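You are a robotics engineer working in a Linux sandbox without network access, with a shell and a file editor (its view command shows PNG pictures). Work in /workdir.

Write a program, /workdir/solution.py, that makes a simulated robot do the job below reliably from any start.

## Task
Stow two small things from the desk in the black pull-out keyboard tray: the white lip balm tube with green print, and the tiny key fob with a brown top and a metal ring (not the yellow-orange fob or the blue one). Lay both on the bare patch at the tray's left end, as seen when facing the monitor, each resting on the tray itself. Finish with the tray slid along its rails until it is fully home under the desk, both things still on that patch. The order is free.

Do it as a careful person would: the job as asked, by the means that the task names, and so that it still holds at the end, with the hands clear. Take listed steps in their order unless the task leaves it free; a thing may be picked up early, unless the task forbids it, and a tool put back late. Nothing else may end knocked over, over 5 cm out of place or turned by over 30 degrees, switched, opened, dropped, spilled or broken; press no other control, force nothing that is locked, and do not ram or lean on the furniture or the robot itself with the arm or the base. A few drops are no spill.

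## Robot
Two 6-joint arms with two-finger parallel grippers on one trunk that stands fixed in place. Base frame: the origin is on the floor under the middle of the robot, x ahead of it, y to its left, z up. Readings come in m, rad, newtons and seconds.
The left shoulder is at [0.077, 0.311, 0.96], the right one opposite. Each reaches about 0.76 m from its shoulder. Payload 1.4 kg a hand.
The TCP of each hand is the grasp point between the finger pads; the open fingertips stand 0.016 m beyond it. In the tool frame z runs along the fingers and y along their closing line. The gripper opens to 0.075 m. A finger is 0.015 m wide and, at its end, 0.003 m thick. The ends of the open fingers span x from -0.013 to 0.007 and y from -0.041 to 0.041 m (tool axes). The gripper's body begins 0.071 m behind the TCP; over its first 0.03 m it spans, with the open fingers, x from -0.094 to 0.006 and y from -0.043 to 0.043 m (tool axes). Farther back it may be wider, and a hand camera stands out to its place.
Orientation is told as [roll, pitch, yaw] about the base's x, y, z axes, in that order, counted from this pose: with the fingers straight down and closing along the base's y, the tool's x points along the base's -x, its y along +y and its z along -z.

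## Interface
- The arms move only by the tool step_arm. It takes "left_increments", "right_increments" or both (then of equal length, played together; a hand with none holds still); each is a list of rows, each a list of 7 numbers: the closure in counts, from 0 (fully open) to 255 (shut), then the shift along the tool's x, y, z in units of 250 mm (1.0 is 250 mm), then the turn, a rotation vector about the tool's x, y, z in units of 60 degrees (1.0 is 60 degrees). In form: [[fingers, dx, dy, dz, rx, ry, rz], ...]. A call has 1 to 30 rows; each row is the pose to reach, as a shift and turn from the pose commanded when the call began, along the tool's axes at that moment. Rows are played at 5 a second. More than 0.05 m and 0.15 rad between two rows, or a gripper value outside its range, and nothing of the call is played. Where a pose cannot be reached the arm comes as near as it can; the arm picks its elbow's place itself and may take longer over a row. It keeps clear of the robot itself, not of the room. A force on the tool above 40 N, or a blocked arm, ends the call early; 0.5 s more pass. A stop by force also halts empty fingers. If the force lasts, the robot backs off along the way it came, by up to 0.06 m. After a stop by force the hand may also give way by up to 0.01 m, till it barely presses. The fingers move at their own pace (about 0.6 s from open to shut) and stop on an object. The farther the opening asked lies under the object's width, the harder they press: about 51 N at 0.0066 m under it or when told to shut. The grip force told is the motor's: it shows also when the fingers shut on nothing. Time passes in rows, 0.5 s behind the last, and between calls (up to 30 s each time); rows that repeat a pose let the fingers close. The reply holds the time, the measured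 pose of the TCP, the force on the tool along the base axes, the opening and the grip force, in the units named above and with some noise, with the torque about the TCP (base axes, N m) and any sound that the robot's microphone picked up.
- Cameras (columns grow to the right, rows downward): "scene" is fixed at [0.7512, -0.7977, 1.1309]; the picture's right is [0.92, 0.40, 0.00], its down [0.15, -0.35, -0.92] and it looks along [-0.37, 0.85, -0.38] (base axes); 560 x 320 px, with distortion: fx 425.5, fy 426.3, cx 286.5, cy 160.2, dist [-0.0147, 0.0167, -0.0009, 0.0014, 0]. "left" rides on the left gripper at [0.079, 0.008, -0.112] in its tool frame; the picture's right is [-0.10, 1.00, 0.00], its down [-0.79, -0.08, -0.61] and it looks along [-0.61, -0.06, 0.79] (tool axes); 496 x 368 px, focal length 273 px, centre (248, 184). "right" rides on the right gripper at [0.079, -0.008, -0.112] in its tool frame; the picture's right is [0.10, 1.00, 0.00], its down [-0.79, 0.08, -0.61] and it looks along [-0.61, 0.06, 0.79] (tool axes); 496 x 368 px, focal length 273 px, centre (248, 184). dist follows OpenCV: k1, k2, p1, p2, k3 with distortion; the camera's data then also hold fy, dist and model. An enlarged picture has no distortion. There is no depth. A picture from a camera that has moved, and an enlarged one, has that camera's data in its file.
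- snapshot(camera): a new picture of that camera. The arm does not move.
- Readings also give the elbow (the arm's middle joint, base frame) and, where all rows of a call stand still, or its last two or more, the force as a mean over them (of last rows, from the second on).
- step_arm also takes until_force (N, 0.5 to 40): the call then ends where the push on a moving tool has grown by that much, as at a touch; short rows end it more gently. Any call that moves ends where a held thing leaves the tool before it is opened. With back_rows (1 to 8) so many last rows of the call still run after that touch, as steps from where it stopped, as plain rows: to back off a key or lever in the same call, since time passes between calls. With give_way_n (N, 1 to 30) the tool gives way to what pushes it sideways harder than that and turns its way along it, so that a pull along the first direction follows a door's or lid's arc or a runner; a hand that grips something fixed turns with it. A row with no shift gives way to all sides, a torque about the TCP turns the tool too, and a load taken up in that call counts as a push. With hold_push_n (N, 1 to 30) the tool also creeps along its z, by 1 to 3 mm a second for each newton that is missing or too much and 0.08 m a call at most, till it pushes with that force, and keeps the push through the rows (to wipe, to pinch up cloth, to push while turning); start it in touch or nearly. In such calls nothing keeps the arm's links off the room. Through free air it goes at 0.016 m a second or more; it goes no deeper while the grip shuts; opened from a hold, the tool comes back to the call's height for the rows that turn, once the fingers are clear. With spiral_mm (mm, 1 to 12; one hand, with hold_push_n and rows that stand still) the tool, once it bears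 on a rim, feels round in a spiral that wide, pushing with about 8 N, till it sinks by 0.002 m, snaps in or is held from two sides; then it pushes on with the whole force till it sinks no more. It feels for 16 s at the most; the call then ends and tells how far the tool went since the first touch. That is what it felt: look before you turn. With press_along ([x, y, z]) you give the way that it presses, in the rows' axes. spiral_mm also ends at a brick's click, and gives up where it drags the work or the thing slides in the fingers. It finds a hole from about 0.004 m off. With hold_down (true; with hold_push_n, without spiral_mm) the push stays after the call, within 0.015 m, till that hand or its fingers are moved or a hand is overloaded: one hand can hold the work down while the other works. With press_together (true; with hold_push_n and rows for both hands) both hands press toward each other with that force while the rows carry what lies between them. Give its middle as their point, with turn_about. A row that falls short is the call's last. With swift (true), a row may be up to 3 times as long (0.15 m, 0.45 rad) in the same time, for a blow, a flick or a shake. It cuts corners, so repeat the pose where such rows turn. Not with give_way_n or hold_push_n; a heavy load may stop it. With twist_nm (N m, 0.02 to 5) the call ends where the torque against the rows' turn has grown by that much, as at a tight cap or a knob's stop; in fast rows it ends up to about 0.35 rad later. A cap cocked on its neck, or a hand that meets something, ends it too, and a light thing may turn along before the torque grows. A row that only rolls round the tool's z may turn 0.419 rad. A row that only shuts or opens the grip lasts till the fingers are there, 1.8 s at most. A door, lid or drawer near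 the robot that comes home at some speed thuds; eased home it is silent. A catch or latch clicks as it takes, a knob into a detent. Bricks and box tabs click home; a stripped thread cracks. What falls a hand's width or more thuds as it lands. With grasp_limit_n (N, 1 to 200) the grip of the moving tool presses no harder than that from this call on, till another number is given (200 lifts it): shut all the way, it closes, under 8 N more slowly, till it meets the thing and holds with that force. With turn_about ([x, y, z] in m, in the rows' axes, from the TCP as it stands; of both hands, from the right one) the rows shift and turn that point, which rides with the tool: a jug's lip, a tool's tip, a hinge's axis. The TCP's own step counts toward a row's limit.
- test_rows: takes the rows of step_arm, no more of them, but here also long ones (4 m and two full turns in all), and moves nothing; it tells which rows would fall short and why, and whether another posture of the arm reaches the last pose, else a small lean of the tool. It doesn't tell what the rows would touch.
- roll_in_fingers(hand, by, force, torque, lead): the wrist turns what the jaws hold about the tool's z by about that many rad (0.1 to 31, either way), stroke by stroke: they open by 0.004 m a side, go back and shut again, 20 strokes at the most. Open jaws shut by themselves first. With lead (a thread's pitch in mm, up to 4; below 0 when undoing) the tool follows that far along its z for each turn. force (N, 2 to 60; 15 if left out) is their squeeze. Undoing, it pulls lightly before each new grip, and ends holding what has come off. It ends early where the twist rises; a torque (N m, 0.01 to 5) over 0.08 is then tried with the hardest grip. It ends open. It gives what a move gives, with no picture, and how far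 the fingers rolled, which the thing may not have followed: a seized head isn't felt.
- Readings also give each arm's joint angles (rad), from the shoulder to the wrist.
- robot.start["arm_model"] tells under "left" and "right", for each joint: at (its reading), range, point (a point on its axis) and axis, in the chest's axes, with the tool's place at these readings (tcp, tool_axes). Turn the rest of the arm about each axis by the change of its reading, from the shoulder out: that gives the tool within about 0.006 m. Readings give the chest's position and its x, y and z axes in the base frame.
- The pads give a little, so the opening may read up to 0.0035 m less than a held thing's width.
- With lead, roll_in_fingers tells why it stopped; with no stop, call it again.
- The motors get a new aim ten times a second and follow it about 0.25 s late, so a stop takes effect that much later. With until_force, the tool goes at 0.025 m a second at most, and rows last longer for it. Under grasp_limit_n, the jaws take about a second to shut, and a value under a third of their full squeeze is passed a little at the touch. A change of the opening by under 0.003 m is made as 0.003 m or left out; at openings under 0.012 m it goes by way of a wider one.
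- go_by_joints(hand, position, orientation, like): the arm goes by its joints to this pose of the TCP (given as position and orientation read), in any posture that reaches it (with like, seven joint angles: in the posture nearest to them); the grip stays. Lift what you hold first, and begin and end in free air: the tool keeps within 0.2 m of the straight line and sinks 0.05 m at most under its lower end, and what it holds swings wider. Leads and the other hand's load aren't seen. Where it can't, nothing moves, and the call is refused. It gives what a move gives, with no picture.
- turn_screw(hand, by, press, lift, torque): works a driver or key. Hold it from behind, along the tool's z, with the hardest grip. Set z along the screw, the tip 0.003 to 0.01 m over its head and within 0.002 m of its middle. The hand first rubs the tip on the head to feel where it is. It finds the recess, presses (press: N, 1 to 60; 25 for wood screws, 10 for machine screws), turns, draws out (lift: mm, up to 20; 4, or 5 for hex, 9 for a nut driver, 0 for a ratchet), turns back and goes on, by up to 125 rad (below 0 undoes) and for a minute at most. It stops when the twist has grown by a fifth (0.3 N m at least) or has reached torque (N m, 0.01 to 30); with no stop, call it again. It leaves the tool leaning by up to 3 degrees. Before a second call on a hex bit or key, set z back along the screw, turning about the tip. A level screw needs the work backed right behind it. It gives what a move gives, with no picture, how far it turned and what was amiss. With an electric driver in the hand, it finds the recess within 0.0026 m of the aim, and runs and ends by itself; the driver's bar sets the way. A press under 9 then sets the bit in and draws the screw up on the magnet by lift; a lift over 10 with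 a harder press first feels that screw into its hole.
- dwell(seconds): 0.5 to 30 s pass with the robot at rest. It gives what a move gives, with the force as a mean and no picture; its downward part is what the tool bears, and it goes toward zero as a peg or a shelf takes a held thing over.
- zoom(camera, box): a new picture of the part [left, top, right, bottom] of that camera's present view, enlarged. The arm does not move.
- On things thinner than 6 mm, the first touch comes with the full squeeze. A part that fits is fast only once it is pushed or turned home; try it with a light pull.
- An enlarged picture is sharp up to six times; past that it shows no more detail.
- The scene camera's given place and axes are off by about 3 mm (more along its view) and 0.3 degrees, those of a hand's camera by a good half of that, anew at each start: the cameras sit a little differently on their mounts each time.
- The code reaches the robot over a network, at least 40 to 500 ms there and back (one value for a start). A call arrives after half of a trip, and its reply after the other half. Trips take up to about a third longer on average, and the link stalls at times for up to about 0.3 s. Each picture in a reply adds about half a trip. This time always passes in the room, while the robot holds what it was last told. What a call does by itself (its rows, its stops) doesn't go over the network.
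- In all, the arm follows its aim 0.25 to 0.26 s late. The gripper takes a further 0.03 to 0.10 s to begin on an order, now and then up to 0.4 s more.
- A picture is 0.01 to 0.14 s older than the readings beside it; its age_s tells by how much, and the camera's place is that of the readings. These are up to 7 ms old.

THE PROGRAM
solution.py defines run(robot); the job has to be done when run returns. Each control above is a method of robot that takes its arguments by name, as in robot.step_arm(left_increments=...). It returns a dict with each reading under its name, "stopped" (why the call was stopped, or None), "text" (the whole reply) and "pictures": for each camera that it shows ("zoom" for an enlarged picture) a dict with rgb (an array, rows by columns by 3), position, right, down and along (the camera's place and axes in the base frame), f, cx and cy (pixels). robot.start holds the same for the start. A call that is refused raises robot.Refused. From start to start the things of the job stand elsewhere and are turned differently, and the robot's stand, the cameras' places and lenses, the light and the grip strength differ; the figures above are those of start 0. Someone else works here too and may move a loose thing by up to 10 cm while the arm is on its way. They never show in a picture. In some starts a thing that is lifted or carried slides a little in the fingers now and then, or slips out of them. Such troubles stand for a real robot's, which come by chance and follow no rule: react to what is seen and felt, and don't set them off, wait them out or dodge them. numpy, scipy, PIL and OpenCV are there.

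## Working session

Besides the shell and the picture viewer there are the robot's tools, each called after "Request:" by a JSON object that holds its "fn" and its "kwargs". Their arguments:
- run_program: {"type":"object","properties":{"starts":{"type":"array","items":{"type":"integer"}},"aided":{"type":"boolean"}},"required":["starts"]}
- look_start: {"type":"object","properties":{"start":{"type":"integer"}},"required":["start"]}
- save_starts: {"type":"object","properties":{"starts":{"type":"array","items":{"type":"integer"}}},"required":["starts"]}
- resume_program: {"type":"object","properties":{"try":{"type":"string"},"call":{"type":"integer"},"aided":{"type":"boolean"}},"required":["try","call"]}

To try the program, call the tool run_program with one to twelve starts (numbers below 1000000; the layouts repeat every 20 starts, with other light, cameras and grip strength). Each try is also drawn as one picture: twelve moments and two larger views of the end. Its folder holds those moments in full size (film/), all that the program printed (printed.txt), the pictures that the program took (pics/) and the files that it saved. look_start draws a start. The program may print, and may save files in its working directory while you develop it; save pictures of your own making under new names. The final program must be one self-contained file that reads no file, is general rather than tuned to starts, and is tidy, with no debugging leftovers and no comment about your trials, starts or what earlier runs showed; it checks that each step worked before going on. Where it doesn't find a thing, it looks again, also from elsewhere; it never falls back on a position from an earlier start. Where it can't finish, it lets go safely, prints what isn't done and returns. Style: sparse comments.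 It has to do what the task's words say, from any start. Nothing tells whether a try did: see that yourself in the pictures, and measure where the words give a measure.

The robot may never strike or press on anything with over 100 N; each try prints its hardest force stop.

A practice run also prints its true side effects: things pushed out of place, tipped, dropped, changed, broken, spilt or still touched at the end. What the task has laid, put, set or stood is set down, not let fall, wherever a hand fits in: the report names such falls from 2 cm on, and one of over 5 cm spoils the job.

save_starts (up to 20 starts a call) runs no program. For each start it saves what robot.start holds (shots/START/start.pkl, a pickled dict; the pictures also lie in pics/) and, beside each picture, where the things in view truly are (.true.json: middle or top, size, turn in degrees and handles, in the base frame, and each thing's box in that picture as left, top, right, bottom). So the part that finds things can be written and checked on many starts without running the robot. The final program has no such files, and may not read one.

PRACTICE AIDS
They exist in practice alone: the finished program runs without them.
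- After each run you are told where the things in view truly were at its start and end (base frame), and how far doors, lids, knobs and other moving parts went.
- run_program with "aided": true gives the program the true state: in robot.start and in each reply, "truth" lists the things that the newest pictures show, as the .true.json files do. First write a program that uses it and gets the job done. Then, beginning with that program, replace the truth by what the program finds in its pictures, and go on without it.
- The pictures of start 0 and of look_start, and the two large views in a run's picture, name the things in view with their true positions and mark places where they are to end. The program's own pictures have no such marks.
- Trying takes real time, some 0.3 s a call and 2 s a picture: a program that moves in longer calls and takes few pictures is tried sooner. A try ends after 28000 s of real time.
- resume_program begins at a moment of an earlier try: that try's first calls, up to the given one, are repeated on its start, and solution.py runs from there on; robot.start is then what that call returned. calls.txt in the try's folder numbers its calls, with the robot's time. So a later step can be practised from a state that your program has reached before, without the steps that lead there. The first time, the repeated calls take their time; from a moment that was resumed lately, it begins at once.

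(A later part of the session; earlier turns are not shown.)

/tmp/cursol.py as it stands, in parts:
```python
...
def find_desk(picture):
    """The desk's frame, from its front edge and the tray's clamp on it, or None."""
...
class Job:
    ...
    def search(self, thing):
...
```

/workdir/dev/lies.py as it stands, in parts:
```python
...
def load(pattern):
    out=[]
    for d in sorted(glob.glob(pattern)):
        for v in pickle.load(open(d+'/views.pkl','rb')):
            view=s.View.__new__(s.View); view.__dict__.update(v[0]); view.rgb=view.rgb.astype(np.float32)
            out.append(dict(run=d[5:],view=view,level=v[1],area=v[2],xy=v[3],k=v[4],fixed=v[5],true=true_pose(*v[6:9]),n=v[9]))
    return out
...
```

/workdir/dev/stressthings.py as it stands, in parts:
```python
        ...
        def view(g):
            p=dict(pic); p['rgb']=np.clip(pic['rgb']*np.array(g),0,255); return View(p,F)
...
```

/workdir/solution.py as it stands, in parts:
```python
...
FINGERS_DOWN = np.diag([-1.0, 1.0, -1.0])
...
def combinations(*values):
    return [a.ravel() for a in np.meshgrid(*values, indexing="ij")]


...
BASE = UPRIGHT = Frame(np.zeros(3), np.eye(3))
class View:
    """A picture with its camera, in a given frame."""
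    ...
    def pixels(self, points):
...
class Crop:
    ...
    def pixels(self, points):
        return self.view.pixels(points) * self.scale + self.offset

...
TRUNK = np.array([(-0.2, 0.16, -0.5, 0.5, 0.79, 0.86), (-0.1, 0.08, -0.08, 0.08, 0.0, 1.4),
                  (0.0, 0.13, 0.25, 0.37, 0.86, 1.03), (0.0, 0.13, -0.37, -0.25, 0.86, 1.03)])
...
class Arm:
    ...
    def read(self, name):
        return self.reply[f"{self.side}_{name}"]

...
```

View /workdir/runs/047_start5011/film.png

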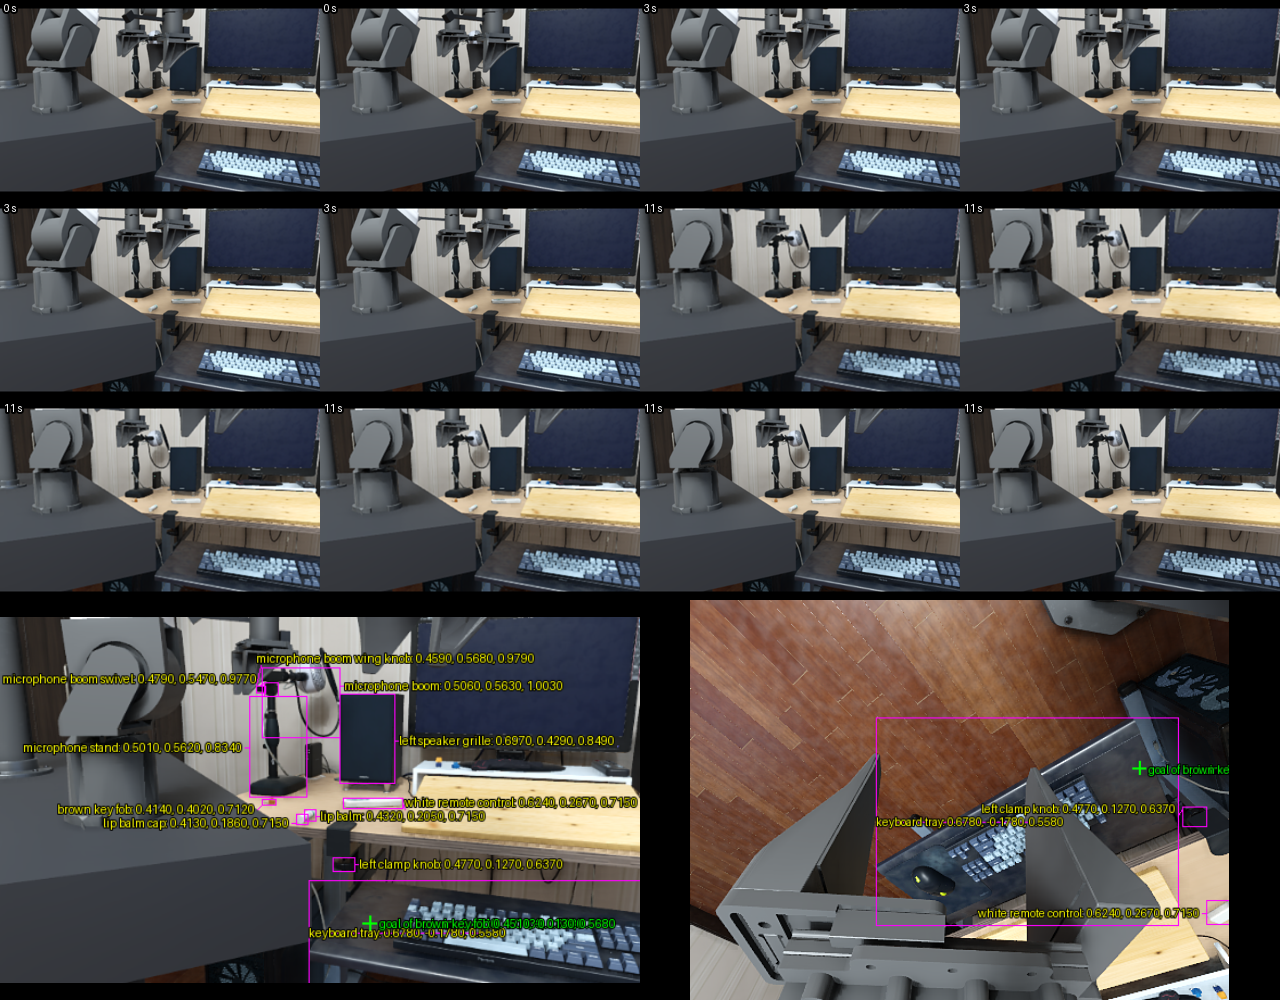

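```bash
cd /workdir; cat dev/p0_head.py dev/p1_furniture.py
```

```text
"""Stow the lip balm and the brown key fob in the keyboard tray, then slide the tray home.

All planning is done in the desk's frame, which is found in the pictures: x to the right as seen
facing the monitor, y toward the monitor, z up from the floor, the origin under the middle of the
bare patch of the pulled-out tray.
"""
from dataclasses import dataclass, replace
from functools import partial

import cv2
import numpy as np
from scipy.optimize import minimize
from scipy.spatial.transform import Rotation

# The furniture, in the desk's frame (m).
DESK_TOP, TRAY_TOP = 0.707, 0.568
HALFWAY = (DESK_TOP + TRAY_TOP) / 2
DESK_LEFT, DESK_FRONT = -0.43, 0.078
CLAMP_X, BOARD_LEFT = -0.081, 0.03
TRAY_LEFT, TRAY_FRONT, TRAY_TRAVEL = -0.058, -0.118, 0.24
KEYBOARD_LEFT = 0.06
PATCH = np.array([0.052, 0.09])

AHEAD, UP = np.array([0.0, 1.0, 0.0]), np.array([0.0, 0.0, 1.0])
FINGERS_DOWN = np.diag([-1.0, 1.0, -1.0])


class Trouble(Exception):
    pass


def turn(vector):
    return Rotation.from_rotvec(vector).as_matrix()


def spin(angle):
    return turn(np.multiply.outer(angle, UP))


def rotvec(matrix):
    return Rotation.from_matrix(matrix).as_rotvec()


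def wrap(angle, period=2 * np.pi):
    return (angle + period / 2) % period - period / 2


def tool(heading, pitch=0.0, roll=0.0):
    """Tool axes, from degrees. The camera trails the heading; pitch swings the tips ahead, roll to the right."""
    angles = np.stack(np.broadcast_arrays(heading, np.negative(pitch), np.negative(roll)), -1)
    return Rotation.from_euler("ZYX", angles, degrees=True).as_matrix() @ FINGERS_DOWN


def ramp(value, zero, one):
    return np.clip((value - zero) / (one - zero), 0, 1).astype(np.float32)


def combinations(*values):
    return [a.ravel() for a in np.meshgrid(*values, indexing="ij")]


@dataclass(eq=False)
class Frame:
    origin: np.ndarray
    axes: np.ndarray

    def point(self, base_point):
        return (np.asarray(base_point) - self.origin) @ self.axes

    def shifted(self, x, y, angle=0.0):
        return Frame(self.origin + self.axes @ [x, y, 0.0], self.axes @ spin(angle))


BASE = UPRIGHT = Frame(np.zeros(3), np.eye(3))


class View:
    """A picture with its camera, in a given frame."""

    def __init__(self, picture, frame):
        self.rgb = picture["rgb"].astype(np.float32)
        self.size = np.array(self.rgb.shape[1::-1])
        self.position = frame.point(picture["position"])
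        self.axes = frame.axes.T @ np.array([picture[k] for k in ("right", "down", "along")]).T
        self.focal = np.array([picture["f"], picture.get("fy", picture["f"])])
        self.centre = np.array([picture["cx"], picture["cy"]]) - 0.5
        self.dist = picture.get("dist")

    def pixels(self, points):
        local = (points - self.position) @ self.axes
        x, y = (local[..., i] / np.maximum(local[..., 2], 1e-3) for i in (0, 1))
        if self.dist is not None:
            k1, k2, p1, p2, k3 = self.dist
            r = np.minimum(x * x + y * y, 2.0)
            gain = 1 + r * (k1 + r * (k2 + r * k3))
            x, y = (x * gain + 2 * p1 * x * y + p2 * (r + 2 * x * x),
                    y * gain + 2 * p2 * x * y + p1 * (r + 2 * y * y))
        return np.stack([x, y], -1) * self.focal + self.centre

    def on_level(self, pixel, z):
        ray = self.axes @ np.append((pixel - self.centre) / self.focal, 1.0)
        return self.position + ray * (z - self.position[2]) / min(ray[2], -1e-3)

    def sample(self, image, points, outside=0.0):
        at = np.clip(self.pixels(points), -1e4, 1e4).astype(np.float32)
        return cv2.remap(image, at[..., 0], at[..., 1], cv2.INTER_LINEAR, borderValue=(outside,) * 3)


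# ---------------------------------------------------------------- finding the furniture

BURNT = 248  # from this pixel value on, colours are washed out
# Patterns: (x0, x1, y0, y1, weight) boxes that are high or low in a colour measure.
DESK_PATTERN = [
    (DESK_LEFT + 0.04, CLAMP_X - 0.025, DESK_FRONT, DESK_FRONT + 0.018, 1.0),
    (DESK_LEFT + 0.04, CLAMP_X - 0.025, DESK_FRONT - 0.018, DESK_FRONT, -1.0),
    (CLAMP_X + 0.025, 0.2, DESK_FRONT, DESK_FRONT + 0.012, 0.5),
    (CLAMP_X + 0.025, 0.2, DESK_FRONT - 0.012, DESK_FRONT, -0.5),
    (CLAMP_X - 0.02, CLAMP_X + 0.02, DESK_FRONT + 0.004, DESK_FRONT + 0.05, -1.0),
    (CLAMP_X - 0.042, CLAMP_X - 0.022, DESK_FRONT + 0.004, DESK_FRONT + 0.05, 0.5),
    (CLAMP_X + 0.022, CLAMP_X + 0.042, DESK_FRONT + 0.004, DESK_FRONT + 0.05, 0.5),
    (-0.3, 0.25, DESK_FRONT + 0.06, DESK_FRONT + 0.18, 1.0),
    (-0.1, 0.25, DESK_FRONT - 0.18, DESK_FRONT - 0.1, -1.0),
]
CORNER_PATTERN = [
    (0.0, 0.012, 0.0, 0.08, 0.5), (-0.012, 0.0, 0.0, 0.08, -0.5),
    (0.0, 0.1, 0.0, 0.012, 0.5), (0.0, 0.1, -0.012, 0.0, -0.5),
]


def woodness(rgb):
    red, green, blue = np.moveaxis(rgb, -1, 0)
    warm = np.clip(((red - blue) / (red + 1) - 0.02) / 0.06, 0, 1)
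    level = np.percentile(green[warm > 0.5], 85) if (warm > 0.5).any() else 255.0
    return (warm * np.clip((green / level - 0.35) / 0.45, 0, 1)).astype(np.float32)


def greyness(rgb):
    """High on the blue-black tray, low on the red-brown floor."""
    red, _, blue = np.moveaxis(cv2.GaussianBlur(rgb, (0, 0), 1.0), -1, 0)
    return np.clip(((blue - red) / (blue + red + 10) + 0.25) / 0.25, 0, 1).astype(np.float32)


def match(view, image, pattern, z, around, angles, reach, cell):
    """Best score, shift and turn of a pattern that lies at height z."""
    boxes = np.round(np.array(pattern)[:, :4] / cell).astype(int)
    n = int(round(reach / cell))
    x0, y0 = boxes[:, 0].min(), boxes[:, 2].min()
    kernel = np.zeros((boxes[:, 3].max() - y0, boxes[:, 1].max() - x0), np.float32)
    for (a, b, c, d), box in zip(boxes, pattern):
        kernel[c - y0:d - y0, a - x0:b - x0] += box[4] / ((b - a) * (d - c))
    x, y = np.meshgrid(np.arange(kernel.shape[1] + 2 * n) + x0 - n, np.arange(kernel.shape[0] + 2 * n) + y0 - n)
    grid = np.stack([(x + 0.5) * cell, (y + 0.5) * cell, np.full(x.shape, z)], -1)
    best = (-np.inf, 0.0, 0.0, 0.0)
    for angle in angles:
        flat = view.sample(image, grid @ spin(angle).T + [*around, 0.0], 0.5)
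        _, score, _, (i, j) = cv2.minMaxLoc(cv2.matchTemplate(flat, kernel, cv2.TM_CCORR))
        if score > best[0]:
            shift = spin(angle)[:2, :2] @ [(i - n) * cell, (j - n) * cell] + around
            best = (score, *shift, angle)
    return best


def find_desk(picture):
    """The desk's frame, from its front edge and the tray's clamp on it, or None."""
    view = View(picture, BASE)
    bright = view.rgb[view.rgb[..., 1] >= np.median(view.rgb[..., 1])] + 1
    white_balance = [1.0, 1.0, np.clip(np.median(bright[:, 0] / bright[:, 2]), 0.85, 1.12)]
    burnt = view.rgb[..., 0] > BURNT
    measures = [np.maximum(woodness(view.rgb * white_balance), burnt)]
    if burnt.mean() > 0.12:  # in glare, the desk's top stands out from its front by brightness alone
        measures.append(ramp(view.rgb[..., 0], 204, 242))

    def fit(measure):
        coarse = np.radians(np.arange(-170, -9, 2))
        _, *around, best = match(view, measure, DESK_PATTERN, DESK_TOP, (0.45, 0.0), coarse, 0.36, 0.004)
        fine = best + np.radians(np.arange(-3, 3.1, 0.25))
        return match(view, measure, DESK_PATTERN, DESK_TOP, around, fine, 0.02, 0.001)

    score, x, y, angle = max(map(fit, measures))
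    return BASE.shifted(x, y, angle) if score > 1.95 else None


def find_tray(view):
    """How far the tray's front left corner lies from where it is expected, or None."""
    corner = (TRAY_LEFT + 0.001, TRAY_FRONT - 0.011)  # allowing for the edge's thickness and the hand's droop
    angles = np.radians(np.arange(-10, 11))
    score, x, y, _ = match(view, greyness(view.rgb), CORNER_PATTERN, TRAY_TOP, corner, angles, 0.07, 0.001)
    return np.array([x, y]) - corner if score > 0.6 else None
```

```bash
cd /workdir; cat > /tmp/t5011.py <<'E'
import json, sys, numpy as np
sys.path.insert(0,'/tmp')
from cursol import *
import cursol
from PIL import Image
d='runs/047_start5011/pics/'
ims=[]
for n in ['000_scene','002_scene','000_left','004_left','000_right']:
    j=json.load(open(d+n+'.json')); 
    if n=='000_scene': print(j)
    p=dict(j); p['rgb']=np.array(Image.open(d+n+'.png').convert('RGB'))
    m=cursol.match; res=[]
    def mm(*a):
        r=m(*a); res.append(r); return r
    cursol.match=mm
    try: f=find_desk(p)
    except Exception as e: print(e); continue
    finally: cursol.match=m
    print(n,[np.round(r,3) for r in res[1::2]], f and f.origin)
    ims.append(p['rgb'])
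W=Image.new('RGB',(1500,690))
W.paste(Image.fromarray(ims[0]),(0,0)); W.paste(Image.fromarray(ims[1]),(570,0))
for i in range(3): W.paste(Image.fromarray(ims[2+i]),(500*i,322))
W.save('/tmp/v5011.png')
E
python3 /tmp/t5011.py; ls dev; ls shots | wc -l
```

```text
{'position': [0.0473, -0.6921, 0.942], 'right': [0.904, -0.4274, 0.0], 'down': [-0.0842, -0.1781, -0.9804], 'along': [0.4191, 0.8863, -0.197], 'f': 425.5, 'cx': 286.5, 'cy': 160.2, 'fy': 426.3, 'dist': [-0.0147, 0.0167, -0.0009, 0.0014, 0], 'model': 'radial', 'age_s': 0.112}
000_scene [array([ 1.721,  0.442, -0.011, -0.785])] None
002_scene [array([ 1.789,  0.443, -0.012, -0.785])] None
000_left [array([ 2.084,  0.712, -0.023, -0.271]), array([ 1.441,  0.712, -0.023, -0.271])] [ 0.71177532 -0.02302982  0.        ]
004_left [array([ 2.235,  0.706, -0.028, -0.266])] [ 0.70629557 -0.02769116  0.        ]
000_right [array([ 1.771,  0.46 ,  0.005, -0.855])] None
bak1
bak2
bak3
bak4
bak5
bak6
base.py
build.sh
carryerr.py
cmpfob.py
desk2.py
deskcol.py
e1.py
e2.py
e3.py
e4.py
evalfind.py
evallies.py
expo.py
final_v1.py
final_v2.py
final_v3.py
final_v4.py
final_v5.py
geo.py
judge.py
lib.py
lies.py
mont.py
monte.py
p0_head.py
p1_furniture.py
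p2_things.py
p3_arm.py
p4_job.py
placeerr.py
plans.py
probe.py
pushstat.py
raw.py
showbalm.py
showdesk.py
showfob.py
showlies.py
stressdesk.py
stressthings.py
sub.py
touch.py
wrap.py
139
```

View /tmp/v5011.png

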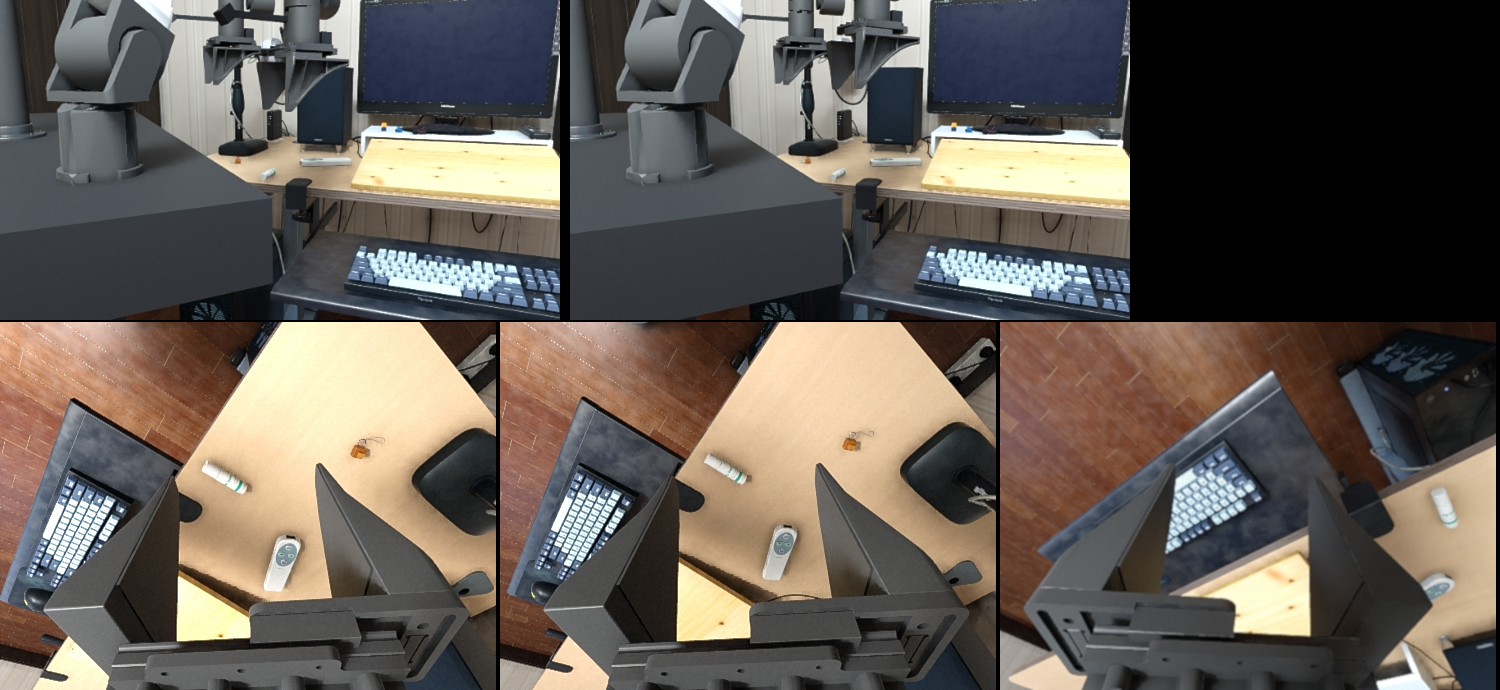

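```bash
cd /workdir; cat dev/stressdesk.py; cat dev/lib.py | head -60; ls shots | tr '\n' ' '; nproc; sed -n 1,125p dev/p3_arm.py
```

```text
exec(open('/workdir/dev/lib.py').read())
import os
from multiprocessing import Pool
cv2.setNumThreads(1)
_m=match; S=[]
def match(*a):
    r=_m(*a); S.append(r[0]); return r
def one(n):
    pic=geo.load(n)['pictures']['scene']; F=trueframe(n%20); res=[]
    for g in GAINS:
        p=dict(pic); p['rgb']=np.clip(pic['rgb']*np.array(g),0,255)
        f=find_desk(p)
        res.append((999 if f is None else int(1000*np.linalg.norm(F.point(f.origin)[:2])+100*abs(bearing(F.axes.T@f.axes))),S[-1]))
    return n,res
GAINS=[(1,1,1),(1.25,1.25,1.25),(1.55,1.55,1.55),(1.07,1,.93),(.93,1,1.07),(1.12,1.2,1.28)]
if __name__=='__main__':
    R=Pool(2).map(one,sorted(map(int,os.listdir('/workdir/shots'))))
    A=np.array([r[1] for r in R]); K=np.array([r[0] for r in R])
    for i,g in enumerate(GAINS):
        c,s=A[:,i].T; print(g,'median',np.median(c),'scores',np.percentile(s[c<45],[0,5,50]).round(2),'none',[(int(k),round(float(v),2)) for k,v in zip(K[c==999],s[c==999])],'wrong',[(int(k),int(v),round(float(w),2)) for k,v,w in zip(K,c,s) if 40<=v<999])
import sys; sys.path.insert(0,'/workdir/dev')
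import glob
for _f in sorted(glob.glob('/workdir/dev/p[0-4]_*.py')): exec(compile(open(_f).read(),_f,'exec'))
import geo
np.set_printoptions(precision=4,suppress=True,linewidth=160)
class Fake:
    class Refused(Exception): pass
    def __init__(s,n): s.start=geo.load(n)
def trueframe(n):
    O=geo.origin(n); return BASE.shifted(O[0],O[1],-np.pi/4)
0 1 10 1000 1001 1002 1003 1004 1005 1006 1007 1008 1009 1010 1011 1012 1013 1014 1015 1016 1017 1018 1019 11 12 13 14 15 16 17 18 19 2 20 2000 2001 2002 2003 2004 2005 2006 2007 2008 2009 2010 2011 2012 2013 2014 2015 2016 2017 2018 2019 2020 2021 2022 2023 2024 2025 2026 2027 2028 2029 2030 2031 2032 2033 2034 2035 2036 2037 2038 2039 2040 2041 2042 2043 2044 2045 2046 2047 2048 2049 2050 2051 2052 2053 2054 2055 2056 2057 2058 2059 21 22 23 24 25 26 27 28 29 3 30 31 32 33 34 35 36 37 38 39 4 5 6 7 710 711 712 713 714 715 717 718 719 8 820 821 822 823 824 825 826 827 828 829 9 2
# ---------------------------------------------------------------- reach and clearance

# Boxes to keep clear of: (x0, x1, y0, y1, z0, z1).
DESK = np.array([
    (DESK_LEFT, 1.0, DESK_FRONT, 0.8, DESK_TOP - 0.026, DESK_TOP),
    (CLAMP_X - 0.025, CLAMP_X + 0.025, DESK_FRONT - 0.006, 0.145, 0.61, DESK_TOP + 0.005),
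    (BOARD_LEFT, 0.7, 0.095, 0.2, DESK_TOP, 0.75),
    (BOARD_LEFT, 0.7, 0.2, 0.5, DESK_TOP, 0.81),
])
TRAY = np.array([
    (TRAY_LEFT, 0.62, TRAY_FRONT, 0.21, TRAY_TOP - 0.02, TRAY_TOP),
    (TRAY_LEFT, 0.62, TRAY_FRONT, -0.092, TRAY_TOP, 0.575),
    (KEYBOARD_LEFT, 0.43, -0.08, 0.06, TRAY_TOP, 0.606),
])
CLUTTER = np.array([
    (-0.145, 0.0, 0.275, 0.365, DESK_TOP, 0.724),  # remote control
    (-0.44, -0.305, 0.34, 0.545, DESK_TOP, 0.745),  # microphone, with a margin: foot, pole, boom
    (-0.42, -0.33, 0.37, 0.485, DESK_TOP, 1.0),
    (-0.425, -0.34, 0.26, 0.7, 0.975, 1.035),
    (-0.215, -0.06, 0.475, 0.7, DESK_TOP, 0.97),  # speaker
])
# The robot's own plate, column and shoulders, in the base frame.
TRUNK = np.array([(-0.2, 0.16, -0.5, 0.5, 0.79, 0.86), (-0.1, 0.08, -0.08, 0.08, 0.0, 1.4),
                  (0.0, 0.13, 0.25, 0.37, 0.86, 1.03), (0.0, 0.13, -0.37, -0.25, 0.86, 1.03)])
# Balls (x, y, z, radius) round the hand without its fingertips, in the tool's frame.
HAND = np.array(
    [(x, y, z, 0.012) for x in (-0.082, -0.044, -0.005) for y in (-0.04, 0.0, 0.04) for z in (-0.067, -0.092)]
    + [(-0.044, 0.0, z, 0.036) for z in (-0.125, -0.165)]
    + [(0.079, 0.0, -0.112, 0.02), (0.035, 0.0, -0.12, 0.01)]
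    + [(x, y, z, 0.006) for x, z in ((0.0, -0.025), (-0.03, -0.025), (-0.05, -0.045)) for y in (-0.03, 0.03)])
FINGERTIPS = np.array([(0.0, y, 0.004, 0.012) for y in (-0.02, 0.02)])
# Poses are those of this point between the pads, in the tool's frame. It rests this high when the tips touch.
PINCH = np.array([-0.001, 0.0, 0.010])
PINCH_HEIGHT = 0.008
OPEN, AJAR, PARTED, SNUG, SHUT = 0.075, 0.042, 0.032, 0.024, 0.0
LEAST_BEND = 0.7  # of the elbow (rad)


def box_distance(points, boxes):
    beyond = np.maximum(boxes[:, 0::2] - points[..., None, :], points[..., None, :] - boxes[:, 1::2])
    return (np.linalg.norm(np.maximum(beyond, 0), axis=-1) + np.minimum(beyond.max(-1), 0)).min(-1)


def drawn(pose, up, back=0.0):
    """The pose raised, and drawn back along the fingers."""
    position, rot = pose
    return position + up * UP - back * rot[..., 2], rot


def between(a, b, shares):
    """Poses at these shares of the straight way from a to b."""
    share = shares[:, None]
    return a[0] + share * (b[0] - a[0]), turn(share * rotvec(b[1] @ a[1].T)) @ a[1]


class Chain:
    """An arm's kinematics, for many poses at once, in the base frame."""

    def __init__(self, start, side):
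        model = start["arm_model"][side]
        chest, axes = np.array(start["chest position"]), np.array(start["chest axes"])
        self.at = np.array(model["at"])
        self.low, self.high = np.array(model["range"]).T
        self.points = chest + np.array(model["point"]) @ axes
        self.axes = np.array(model["axis"]) @ axes
        self.tcp = chest + np.array(model["tcp"]) @ axes
        self.tool = (np.array(model["tool_axes"]) @ axes).T

    def forward(self, joints):
        """TCP, tool axes, and each joint's point and axis."""
        rot, shift = np.tile(np.eye(3), (len(joints), 1, 1)), np.zeros((len(joints), 3))
        points, axes = [], []
        for point, axis, change in zip(self.points, self.axes, (joints - self.at).T):
            points.append(rot @ point + shift)
            axes.append(rot @ axis)
            rot = rot @ turn(change[:, None] * axis)
            shift = points[-1] - rot @ point
        return rot @ self.tcp + shift, rot @ self.tool, np.stack(points, 1), np.stack(axes, 1)

    def solve(self, positions, rotations):
        """Joint points, the play left in elbow and wrist (rad), and whether each pose is reached."""
        spare = np.minimum(0.06, (self.high - self.low) / 2)
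        low, high = self.low + spare, self.high - spare
        low[3] = LEAST_BEND
        joints = np.tile([self.at[0], 1.0, 0.0, 1.5, 0.0, np.pi / 2, 0.0], (len(positions), 1))
        for _ in range(25):
            tcp, rot, points, axes = self.forward(joints)
            error = np.hstack([positions - tcp, 0.2 * rotvec(rotations @ rot.transpose(0, 2, 1))])
            jacobian = np.concatenate([np.cross(axes, tcp[:, None] - points), 0.2 * axes], -1)
            damped = jacobian @ jacobian.transpose(0, 2, 1) + 1e-4 * np.eye(7)
            step = np.linalg.solve(damped, jacobian @ error[..., None])
            joints = np.clip(joints + np.clip(step[..., 0], -0.4, 0.4), low, high)
        play = np.minimum(joints[:, 3] - LEAST_BEND, joints[:, 4] - self.low[4])
        return points, play, np.linalg.norm(error, axis=1) < 0.001


class Arm:
    """One arm. A pose is (position of the pinch point, tool axes) in the desk's frame."""

    def __init__(self, robot, side):
        self.robot, self.side = robot, side
        self.frame, self.room = BASE, np.vstack([DESK, TRAY, CLUTTER])
        self.chain = Chain(robot.start, side)
        self.reply = robot.start
        self.command = self.measured()
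        self.opening = OPEN
        tcp, rot = self.command
        self.camera = View(robot.start["pictures"][side], Frame(tcp + rot @ PINCH, rot))

    def read(self, name):
        return self.reply[f"{self.side}_{name}"]

    def measured(self):
        rot = Rotation.from_euler("xyz", self.read("orientation")).as_matrix() @ FINGERS_DOWN
        return np.array(self.read("position")), rot

    def from_base(self, tcp, rot):
        return self.frame.point(tcp + rot @ PINCH), self.frame.axes.T @ rot

    def to_base(self, position, rot):
        rot = self.frame.axes @ rot
        return position @ self.frame.axes.T + self.frame.origin - rot @ PINCH, rot

    @property
    def pose(self):
```

Request:
{"fn": "save_starts", "kwargs": {"starts": [5011,6000,6001,6002,6003,6004,6005,6006,6007,6008,6009,6010,6011,6012,6013,6014,6015,6016,6017,6018]}}

```text
shots/5011: start.pkl, pics/000_scene.true.json, pics/000_right.true.json, pics/000_left.true.json
shots/6000: start.pkl, pics/000_scene.true.json, pics/000_right.true.json, pics/000_left.true.json
shots/6001: start.pkl, pics/000_scene.true.json, pics/000_right.true.json, pics/000_left.true.json
shots/6002: start.pkl, pics/000_scene.true.json, pics/000_right.true.json, pics/000_left.true.json
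shots/6003: start.pkl, pics/000_scene.true.json, pics/000_right.true.json, pics/000_left.true.json
shots/6004: start.pkl, pics/000_scene.true.json, pics/000_right.true.json, pics/000_left.true.json
shots/6005: start.pkl, pics/000_scene.true.json, pics/000_right.true.json, pics/000_left.true.json
shots/6006: start.pkl, pics/000_scene.true.json, pics/000_right.true.json, pics/000_left.true.json
shots/6007: start.pkl, pics/000_scene.true.json, pics/000_right.true.json, pics/000_left.true.json
shots/6008: start.pkl, pics/000_scene.true.json, pics/000_right.true.json, pics/000_left.true.json
shots/6009: start.pkl, pics/000_scene.true.json, pics/000_right.true.json, pics/000_left.true.json
shots/6010: start.pkl, pics/000_scene.true.json, pics/000_right.true.json, pics/000_left.true.json
shots/6011: start.pkl, pics/000_scene.true.json, pics/000_right.true.json, pics/000_left.true.json
shots/6012: start.pkl, pics/000_scene.true.json, pics/000_right.true.json, pics/000_left.true.json
shots/6013: start.pkl, pics/000_scene.true.json, pics/000_right.true.json, pics/000_left.true.json
shots/6014: start.pkl, pics/000_scene.true.json, pics/000_right.true.json, pics/000_left.true.json
shots/6015: start.pkl, pics/000_scene.true.json, pics/000_right.true.json, pics/000_left.true.json
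shots/6016: start.pkl, pics/000_scene.true.json, pics/000_right.true.json, pics/000_left.true.json
shots/6017: start.pkl, pics/000_scene.true.json, pics/000_right.true.json, pics/000_left.true.json
shots/6018: start.pkl, pics/000_scene.true.json, pics/000_right.true.json, pics/000_left.true.json
```

Request:
{"fn": "save_starts", "kwargs": {"starts": [6019,6020,6021,6022,6023,6024,6025,6026,6027,6028,6029,6030,6031,6032,6033,6034,6035,6036,6037,6038]}}

```text
shots/6019: start.pkl, pics/000_scene.true.json, pics/000_right.true.json, pics/000_left.true.json
shots/6020: start.pkl, pics/000_scene.true.json, pics/000_right.true.json, pics/000_left.true.json
shots/6021: start.pkl, pics/000_scene.true.json, pics/000_right.true.json, pics/000_left.true.json
shots/6022: start.pkl, pics/000_scene.true.json, pics/000_right.true.json, pics/000_left.true.json
shots/6023: start.pkl, pics/000_scene.true.json, pics/000_right.true.json, pics/000_left.true.json
shots/6024: start.pkl, pics/000_scene.true.json, pics/000_right.true.json, pics/000_left.true.json
shots/6025: start.pkl, pics/000_scene.true.json, pics/000_right.true.json, pics/000_left.true.json
shots/6026: start.pkl, pics/000_scene.true.json, pics/000_right.true.json, pics/000_left.true.json
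shots/6027: start.pkl, pics/000_scene.true.json, pics/000_right.true.json, pics/000_left.true.json
shots/6028: start.pkl, pics/000_scene.true.json, pics/000_right.true.json, pics/000_left.true.json
shots/6029: start.pkl, pics/000_scene.true.json, pics/000_right.true.json, pics/000_left.true.json
shots/6030: start.pkl, pics/000_scene.true.json, pics/000_right.true.json, pics/000_left.true.json
shots/6031: start.pkl, pics/000_scene.true.json, pics/000_right.true.json, pics/000_left.true.json
shots/6032: start.pkl, pics/000_scene.true.json, pics/000_right.true.json, pics/000_left.true.json
shots/6033: start.pkl, pics/000_scene.true.json, pics/000_right.true.json, pics/000_left.true.json
shots/6034: start.pkl, pics/000_scene.true.json, pics/000_right.true.json, pics/000_left.true.json
shots/6035: start.pkl, pics/000_scene.true.json, pics/000_right.true.json, pics/000_left.true.json
shots/6036: start.pkl, pics/000_scene.true.json, pics/000_right.true.json, pics/000_left.true.json
shots/6037: start.pkl, pics/000_scene.true.json, pics/000_right.true.json, pics/000_left.true.json
shots/6038: start.pkl, pics/000_scene.true.json, pics/000_right.true.json, pics/000_left.true.json
```

Request:
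{"fn": "save_starts", "kwargs": {"starts": [6039,6040,6041,6042,6043,6044,6045,6046,6047,6048,6049,6050,6051,6052,6053,6054,6055,6056,6057,6058]}}

```text
shots/6039: start.pkl, pics/000_scene.true.json, pics/000_right.true.json, pics/000_left.true.json
shots/6040: start.pkl, pics/000_scene.true.json, pics/000_right.true.json, pics/000_left.true.json
shots/6041: start.pkl, pics/000_scene.true.json, pics/000_right.true.json, pics/000_left.true.json
shots/6042: start.pkl, pics/000_scene.true.json, pics/000_right.true.json, pics/000_left.true.json
shots/6043: start.pkl, pics/000_scene.true.json, pics/000_right.true.json, pics/000_left.true.json
shots/6044: start.pkl, pics/000_scene.true.json, pics/000_right.true.json, pics/000_left.true.json
shots/6045: start.pkl, pics/000_scene.true.json, pics/000_right.true.json, pics/000_left.true.json
shots/6046: start.pkl, pics/000_scene.true.json, pics/000_right.true.json, pics/000_left.true.json
shots/6047: start.pkl, pics/000_scene.true.json, pics/000_right.true.json, pics/000_left.true.json
shots/6048: start.pkl, pics/000_scene.true.json, pics/000_right.true.json, pics/000_left.true.json
shots/6049: start.pkl, pics/000_scene.true.json, pics/000_right.true.json, pics/000_left.true.json
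shots/6050: start.pkl, pics/000_scene.true.json, pics/000_right.true.json, pics/000_left.true.json
shots/6051: start.pkl, pics/000_scene.true.json, pics/000_right.true.json, pics/000_left.true.json
shots/6052: start.pkl, pics/000_scene.true.json, pics/000_right.true.json, pics/000_left.true.json
shots/6053: start.pkl, pics/000_scene.true.json, pics/000_right.true.json, pics/000_left.true.json
shots/6054: start.pkl, pics/000_scene.true.json, pics/000_right.true.json, pics/000_left.true.json
shots/6055: start.pkl, pics/000_scene.true.json, pics/000_right.true.json, pics/000_left.true.json
shots/6056: start.pkl, pics/000_scene.true.json, pics/000_right.true.json, pics/000_left.true.json
shots/6057: start.pkl, pics/000_scene.true.json, pics/000_right.true.json, pics/000_left.true.json
shots/6058: start.pkl, pics/000_scene.true.json, pics/000_right.true.json, pics/000_left.true.json
```

Request:
{"fn": "save_starts", "kwargs": {"starts": [6059,6060,6061,6062,6063,6064,6065,6066,6067,6068,6069,6070,6071,6072,6073,6074,6075,6076,6077,6078]}}

```text
shots/6059: start.pkl, pics/000_scene.true.json, pics/000_right.true.json, pics/000_left.true.json
shots/6060: start.pkl, pics/000_scene.true.json, pics/000_right.true.json, pics/000_left.true.json
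shots/6061: start.pkl, pics/000_scene.true.json, pics/000_right.true.json, pics/000_left.true.json
shots/6062: start.pkl, pics/000_scene.true.json, pics/000_right.true.json, pics/000_left.true.json
shots/6063: start.pkl, pics/000_scene.true.json, pics/000_right.true.json, pics/000_left.true.json
shots/6064: start.pkl, pics/000_scene.true.json, pics/000_right.true.json, pics/000_left.true.json
shots/6065: start.pkl, pics/000_scene.true.json, pics/000_right.true.json, pics/000_left.true.json
shots/6066: start.pkl, pics/000_scene.true.json, pics/000_right.true.json, pics/000_left.true.json
shots/6067: start.pkl, pics/000_scene.true.json, pics/000_right.true.json, pics/000_left.true.json
shots/6068: start.pkl, pics/000_scene.true.json, pics/000_right.true.json, pics/000_left.true.json
shots/6069: start.pkl, pics/000_scene.true.json, pics/000_right.true.json, pics/000_left.true.json
shots/6070: start.pkl, pics/000_scene.true.json, pics/000_right.true.json, pics/000_left.true.json
shots/6071: start.pkl, pics/000_scene.true.json, pics/000_right.true.json, pics/000_left.true.json
shots/6072: start.pkl, pics/000_scene.true.json, pics/000_right.true.json, pics/000_left.true.json
shots/6073: start.pkl, pics/000_scene.true.json, pics/000_right.true.json, pics/000_left.true.json
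shots/6074: start.pkl, pics/000_scene.true.json, pics/000_right.true.json, pics/000_left.true.json
shots/6075: start.pkl, pics/000_scene.true.json, pics/000_right.true.json, pics/000_left.true.json
shots/6076: start.pkl, pics/000_scene.true.json, pics/000_right.true.json, pics/000_left.true.json
shots/6077: start.pkl, pics/000_scene.true.json, pics/000_right.true.json, pics/000_left.true.json
shots/6078: start.pkl, pics/000_scene.true.json, pics/000_right.true.json, pics/000_left.true.json
```

Request:
{"fn": "save_starts", "kwargs": {"starts": [6079,6080,6081,6082,6083,6084,6085,6086,6087,6088,6089,6090,6091,6092,6093,6094,6095,6096,6097,6098]}}

```text
shots/6079: start.pkl, pics/000_scene.true.json, pics/000_right.true.json, pics/000_left.true.json
shots/6080: start.pkl, pics/000_scene.true.json, pics/000_right.true.json, pics/000_left.true.json
shots/6081: start.pkl, pics/000_scene.true.json, pics/000_right.true.json, pics/000_left.true.json
shots/6082: start.pkl, pics/000_scene.true.json, pics/000_right.true.json, pics/000_left.true.json
shots/6083: start.pkl, pics/000_scene.true.json, pics/000_right.true.json, pics/000_left.true.json
shots/6084: start.pkl, pics/000_scene.true.json, pics/000_right.true.json, pics/000_left.true.json
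shots/6085: start.pkl, pics/000_scene.true.json, pics/000_right.true.json, pics/000_left.true.json
shots/6086: start.pkl, pics/000_scene.true.json, pics/000_right.true.json, pics/000_left.true.json
shots/6087: start.pkl, pics/000_scene.true.json, pics/000_right.true.json, pics/000_left.true.json
shots/6088: start.pkl, pics/000_scene.true.json, pics/000_right.true.json, pics/000_left.true.json
shots/6089: start.pkl, pics/000_scene.true.json, pics/000_right.true.json, pics/000_left.true.json
shots/6090: start.pkl, pics/000_scene.true.json, pics/000_right.true.json, pics/000_left.true.json
shots/6091: start.pkl, pics/000_scene.true.json, pics/000_right.true.json, pics/000_left.true.json
shots/6092: start.pkl, pics/000_scene.true.json, pics/000_right.true.json, pics/000_left.true.json
shots/6093: start.pkl, pics/000_scene.true.json, pics/000_right.true.json, pics/000_left.true.json
shots/6094: start.pkl, pics/000_scene.true.json, pics/000_right.true.json, pics/000_left.true.json
shots/6095: start.pkl, pics/000_scene.true.json, pics/000_right.true.json, pics/000_left.true.json
shots/6096: start.pkl, pics/000_scene.true.json, pics/000_right.true.json, pics/000_left.true.json
shots/6097: start.pkl, pics/000_scene.true.json, pics/000_right.true.json, pics/000_left.true.json
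shots/6098: start.pkl, pics/000_scene.true.json, pics/000_right.true.json, pics/000_left.true.json
```

```bash
cd /workdir; cat > /tmp/cams.py <<'E'
import json,glob,numpy as np,re
R=[]
for f in sorted(glob.glob('shots/*/pics/000_scene.json'))+sorted(glob.glob('runs/*/pics/000_scene.json')):
    n=int(re.search(r'(\d+)/pics',f).group(1)); j=json.load(open(f)); R.append((n,*j['position'],*j['along'],j['f']))
R=np.unique(np.array(R),axis=0); print(len(R))
np.set_printoptions(precision=2,suppress=True,linewidth=200)
print(np.percentile(R[:,1:],[0,1,5,25,50,75,95,99,100],axis=0))
print(R[np.argsort(R[:,1])[:25]])
for l in (11,0): print(l); print(R[R[:,0]%20==l])
E
python3 /tmp/cams.py; cat dev/geo.py | head -40
```

```text
340
[[ -0.21  -1.54   0.91  -0.59   0.79  -0.45 390.7 ]
 [ -0.11  -1.25   0.92  -0.57   0.8   -0.41 402.59]
 [  0.02  -1.16   0.93  -0.52   0.82  -0.39 414.67]
 [  0.21  -0.89   0.98  -0.35   0.88  -0.34 425.5 ]
 [  0.46  -0.82   1.04  -0.11   0.91  -0.28 425.5 ]
 [  0.7   -0.76   1.11   0.16   0.94  -0.22 425.5 ]
 [  0.89  -0.71   1.23   0.39   0.97  -0.17 425.5 ]
 [  1.09  -0.68   1.28   0.44   0.98  -0.16 425.5 ]
 [  1.25  -0.64   1.35   0.46   0.99  -0.14 425.5 ]]
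[[ 514.     -0.21   -1.04    1.22    0.45    0.83   -0.34  425.5 ]
 [2028.     -0.15   -1.06    1.26    0.34    0.86   -0.38  425.5 ]
 [6026.     -0.14   -1.06    1.11    0.38    0.88   -0.29  425.5 ]
 [2056.     -0.11   -1.01    1.11    0.37    0.89   -0.27  425.5 ]
 [6087.     -0.11   -0.97    1.08    0.46    0.85   -0.25  425.5 ]
 [6076.     -0.1    -1.      1.17    0.36    0.88   -0.31  425.5 ]
 [2047.     -0.06   -0.93    1.27    0.42    0.82   -0.4   425.5 ]
 [2052.     -0.05   -1.06    1.2     0.27    0.9    -0.34  425.5 ]
 [1018.     -0.04   -1.07    1.28    0.27    0.88   -0.38  425.5 ]
 [ 518.     -0.04   -0.76    1.02    0.37    0.89   -0.27  425.5 ]
 [6038.     -0.03   -0.76    1.04    0.36    0.89   -0.29  425.5 ]
 [6024.     -0.02   -0.74    1.03    0.46    0.82   -0.34  425.5 ]
 [3018.     -0.01   -0.74    1.13    0.34    0.86   -0.38  425.5 ]
 [  19.     -0.     -0.79    1.05    0.3     0.9    -0.31  425.5 ]
 [  38.     -0.     -1.14    1.14    0.24    0.93   -0.28  425.5 ]
 [6020.      0.     -0.78    1.12    0.34    0.87   -0.36  425.5 ]
 [6079.      0.01   -0.8     1.12    0.28    0.89   -0.37  425.5 ]
 [6078.      0.02   -0.77    1.08    0.31    0.89   -0.33  425.5 ]
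 [5012.      0.03   -0.75    1.04    0.39    0.88   -0.29  425.5 ]
 [ 111.      0.03   -0.65    1.06    0.44    0.84   -0.32  416.4 ]
 [ 309.      0.03   -0.76    0.98    0.39    0.9    -0.22  425.5 ]
 [ 517.      0.03   -0.79    1.1     0.38    0.86   -0.34  425.5 ]
 [ 715.      0.03   -0.73    1.1     0.41    0.83   -0.38  425.5 ]
 [5004.      0.04   -0.76    1.06    0.38    0.87   -0.32  408.7 ]
 [2016.      0.04   -0.68    1.1     0.4     0.84   -0.35  415.8 ]]
11
[[  11.      0.64   -0.75    0.95   -0.31    0.93   -0.2   425.5 ]
 [  31.      0.7    -0.71    1.04   -0.38    0.88   -0.29  425.5 ]
 [ 111.      0.03   -0.65    1.06    0.44    0.84   -0.32  416.4 ]
 [ 511.      0.24   -1.1     1.05    0.1     0.97   -0.24  425.5 ]
 [ 711.      0.62   -0.74    1.02   -0.28    0.92   -0.27  425.5 ]
 [1011.      0.46   -0.76    1.08   -0.1     0.94   -0.33  425.5 ]
 [2011.      0.75   -1.05    1.13   -0.31    0.91   -0.28  425.5 ]
 [2031.      0.36   -1.05    1.25    0.01    0.93   -0.37  425.5 ]
 [2051.      0.41   -0.75    1.06   -0.04    0.95   -0.32  425.5 ]
 [3011.      0.48   -0.74    1.09   -0.13    0.93   -0.34  425.5 ]
 [4011.      0.23   -1.09    1.08    0.11    0.96   -0.25  425.5 ]
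 [5011.      0.05   -0.69    0.94    0.42    0.89   -0.2   425.5 ]
 [6011.      0.4    -0.77    0.98   -0.03    0.97   -0.23  425.5 ]
 [6031.      0.46   -0.78    0.91   -0.1     0.98   -0.16  425.5 ]
 [6051.      0.09   -0.68    1.07    0.31    0.89   -0.33  414.7 ]
 [6071.      0.48   -0.77    0.97   -0.12    0.97   -0.22  425.5 ]
 [6091.      0.75   -1.      1.29   -0.31    0.86   -0.39  425.5 ]]
0
[[   0.      0.75   -0.8     1.13   -0.37    0.85   -0.38  425.5 ]
 [  20.      0.17   -0.89    0.96    0.18    0.96   -0.2   425.5 ]
 [  40.      0.16   -0.87    1.04    0.25    0.93   -0.28  425.5 ]
 [ 100.      0.6    -0.88    0.96   -0.22    0.95   -0.2   425.5 ]
 [ 300.      0.31   -0.85    1.18    0.05    0.91   -0.42  425.5 ]
 [ 820.      0.79   -0.84    1.03   -0.4     0.87   -0.27  425.5 ]
 [1000.      0.72   -0.87    0.93   -0.34    0.93   -0.17  425.5 ]
 [2000.      0.8    -1.13    1.22   -0.31    0.88   -0.35  425.5 ]
 [2020.      0.68   -0.89    0.95   -0.29    0.94   -0.19  425.5 ]
 [2040.      0.4    -0.87    1.04   -0.03    0.96   -0.29  425.5 ]
 [3000.      0.51   -0.85    1.17   -0.13    0.9    -0.41  425.5 ]
 [4000.      0.35   -0.9     1.04    0.01    0.95   -0.3   425.5 ]
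 [5000.      0.11   -1.15    1.27    0.22    0.9    -0.38  425.5 ]
 [6000.      0.23   -0.85    1.09    0.12    0.93   -0.34  425.5 ]
 [6020.      0.     -0.78    1.12    0.34    0.87   -0.36  425.5 ]
 [6040.      0.4    -0.92    0.97   -0.03    0.98   -0.21  425.5 ]
 [6060.      0.43   -0.91    1.01   -0.05    0.97   -0.25  425.5 ]
 [6080.      0.5    -0.86    1.14   -0.12    0.91   -0.39  425.5 ]]
import numpy as np, cv2, pickle, json
U=np.array([1,-1,0])/2**.5; V=np.array([1,1,0])/2**.5; Z=np.array([0,0,1.])
def load(s): return pickle.load(open(f'/workdir/shots/{s}/start.pkl','rb'))
def things(s,c='scene'):
    return {t['name']+('_top' if 'top' in t else ''):t for t in json.load(open(f'/workdir/shots/{s}/pics/000_{c}.true.json'))['things']}
def origin(s):
    p=np.array(things(s)['keyboard tray_top']['top']); p[2]=0; return p
def proj(c,P):
    d=np.asarray(P,float)-c['position']; z=d@c['along']; x=d@c['right']/z; y=d@c['down']/z
    if 'dist' in c:
        k1,k2,p1,p2,k3=c['dist']; r=x*x+y*y; g=1+k1*r+k2*r*r+k3*r**3
        x,y=x*g+2*p1*x*y+p2*(r+2*x*x), y*g+p1*(r+2*y*y)+2*p2*x*y
    return np.stack([c['cx']+c['f']*x,c['cy']+c.get('fy',c['f'])*y],-1)
def ortho(c,O,z,ur,vr,res):
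    u,v=np.meshgrid(np.arange(ur[0],ur[1],res),np.arange(vr[1],vr[0],-res))
    px=proj(c,O+u[...,None]*U+v[...,None]*V+z*Z).astype(np.float32)-0.5
    return cv2.remap(c['rgb'],px[...,0],px[...,1],cv2.INTER_CUBIC)
def grid(im,ur,vr,res,st=0.05):
    im=im.copy()
    for u in np.arange(np.ceil(ur[0]/st)*st,ur[1],st):
        for v in np.arange(np.ceil(vr[0]/st)*st,vr[1],st):
            cv2.drawMarker(im,(int(round((u-ur[0])/res)),int(round((vr[1]-v)/res))),(255,0,0) if abs(u)+abs(v)>1e-6 else (0,255,0),0,5)
    return im
from scipy.spatial.transform import Rotation as Rot
from scipy.optimize import least_squares
DOWN=np.diag([-1.,1,-1])
def fk(m,q,chest=(0,0,0.96),pts=False):
    R=np.eye(3); t=np.zeros(3); P=[];A=[]
    for a,p,q0,qi in zip(m['axis'],m['point'],m['at'],q):
        a=np.array(a);p=np.array(p); P.append(R@p+t+chest); A.append(R@a)
        Ri=Rot.from_rotvec(a*(qi-q0)).as_matrix()
        t=t+R@(p-Ri@p); R=R@Ri
    out=R@np.array(m['tcp'])+t+chest, R@np.array(m['tool_axes']).T
    return out+(np.array(P),np.array(A)) if pts else out
def ik(m,p,R,q0=None):
    idx=[0,1,3,4,5,6]; rg=np.array(m['range'])[idx]
    def full(x): q=np.zeros(7); q[idx]=x; return q
    def f(x):
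        a,b=fk(m,full(x)); return np.r_[a-p,0.2*Rot.from_matrix(b@R.T).as_rotvec()]
    r=least_squares(f,np.array(m['at'] if q0 is None else q0)[idx],bounds=(rg[:,0],rg[:,1]))
```

```bash
cd /workdir; grep -n "side_view" -A14 solution.py | sed -n 1,40p; cat > dev/desk3.py <<'E'
exec(open('/workdir/dev/lib.py').read())
import os, pickle
from multiprocessing import Pool
cv2.setNumThreads(1)
def corners(box): return np.stack(combinations(*np.reshape(box,(3,2))),-1)
FINGER=np.array([(x,y,z) for z,xs,ys in ((0.018,(-0.013,0.009),(0.034,0.044)),(-0.071,(-0.094,0.012),(0.034,0.056))) for x in xs for y in ys])
BODY=corners((-0.094,0.012,-0.056,0.056,-0.101,-0.066))
def solids(start,cam):
    if cam=='scene': return [corners(b) for b in TRUNK]
    rot=Rotation.from_euler('xyz',start[cam+'_orientation']).as_matrix()@FINGERS_DOWN; t=np.array(start[cam+'_position'])
    return [t+s@rot.T for s in (FINGER,FINGER*[1,-1,1],BODY)]
def clear(view,S):
    m=np.ones(view.rgb.shape[:2],np.float32)
    for s in S: cv2.fillConvexPoly(m,cv2.convexHull(np.clip(view.pixels(s),-2e4,2e4).astype(np.int32)),0)
    return m
if __name__=='__main__':
    from PIL import Image
    W=Image.new('RGB',(1560,1110))
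    for r,n in enumerate((5011,6024,6051)):
        st=geo.load(n)
        for c,cam in enumerate(('scene','left','right')):
            v=View(st['pictures'][cam],BASE); m=clear(v,solids(st,cam))
            im=v.rgb.copy(); im[m==0]=im[m==0]*0.7+np.array([70,0,0])
            W.paste(Image.fromarray(im.astype(np.uint8)),((0,562,1062)[c],370*r))
    W.save('/tmp/masks.png')
E
cd dev; python3 desk3.py
```

```text
916:    def side_view(self):
917-        view = self.left.look(np.array([0.0, -0.01, TRAY_TOP]))
918-        return [thing.find(view, TRAY_TOP, TRAY_AREA, self.seen[thing]) for thing in self.things]
919-
920-    def undisturbed(self):
921-        """Whether the things, seen from aside, still lie to each other as they did from close by."""
922:        found = self.side_view()
923-        if not all(found):
924-            return False
925-        first, second = (now.xy - self.seen[thing].xy for thing, now in zip(self.things, found))
926-        return np.linalg.norm(first - second) < 0.013
927-
928-    # ------------------------------------------------------------ picking up
929-
930-    def plan_grasp(self, thing, seen):
931-        flips, slews, pitches, rolls = combinations([0, 180], thing.SLEWS, np.arange(-8, 45, 4), np.arange(-20, 21, 5))
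932-        headings = np.degrees(seen.angle) + flips + slews
933-        rotations = tool(headings, pitches, rolls)
934-        fingers = finger_marks(seen.middle, rotations, AJAR)
935-        crowding = np.maximum(0.008 - gaps(fingers, self.neighbour(thing, seen.in_tray)), 0)
936-        turning = np.linalg.norm(rotvec(rotations @ self.left.pose[1].T), axis=1)
--
1115:        moves = [now.y - mark.y for now, mark in zip(self.side_view(), marks) if now and mark]
1116-        slid = min(moves, key=lambda move: abs(y - move - TRAY_FRONT + 0.01), default=None)
1117-        self.tray_follows = slid > 0.008 if moves else -self.right.force[1] > 7
1118-        if moves and self.tray_follows:
1119-            self.home, self.doubt = y - slid + TRAY_TRAVEL + 0.001, 0.016
1120-        return self.tray_follows
1121-
1122-    def push(self, pose, height, marks):
1123-        """Push on till the tray stands at its stop. False if the fingers miss or lose its edge, or it sticks."""
1124-        arm, step, still, touching = self.right, 0.006, 0, False
1125-        for _ in range(100):
1126-            aimed, before = arm.aim[0], arm.pose[0]
1127-            # The soft arm gives way downward under the push: aim higher by a share of its lag.
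1128-            rise = np.interp(aimed[1] - before[1], [0.0, 0.025, 0.125], [0.0, 0.017, 0.045]) + height - before[2]
1129-            goal = np.array([aimed[0], aimed[1] + step, height + rise]), pose(before[1] + step, height)[1]
--
1166:        arm, marks = self.right, self.side_view()
1167-        for _ in range(8):
```

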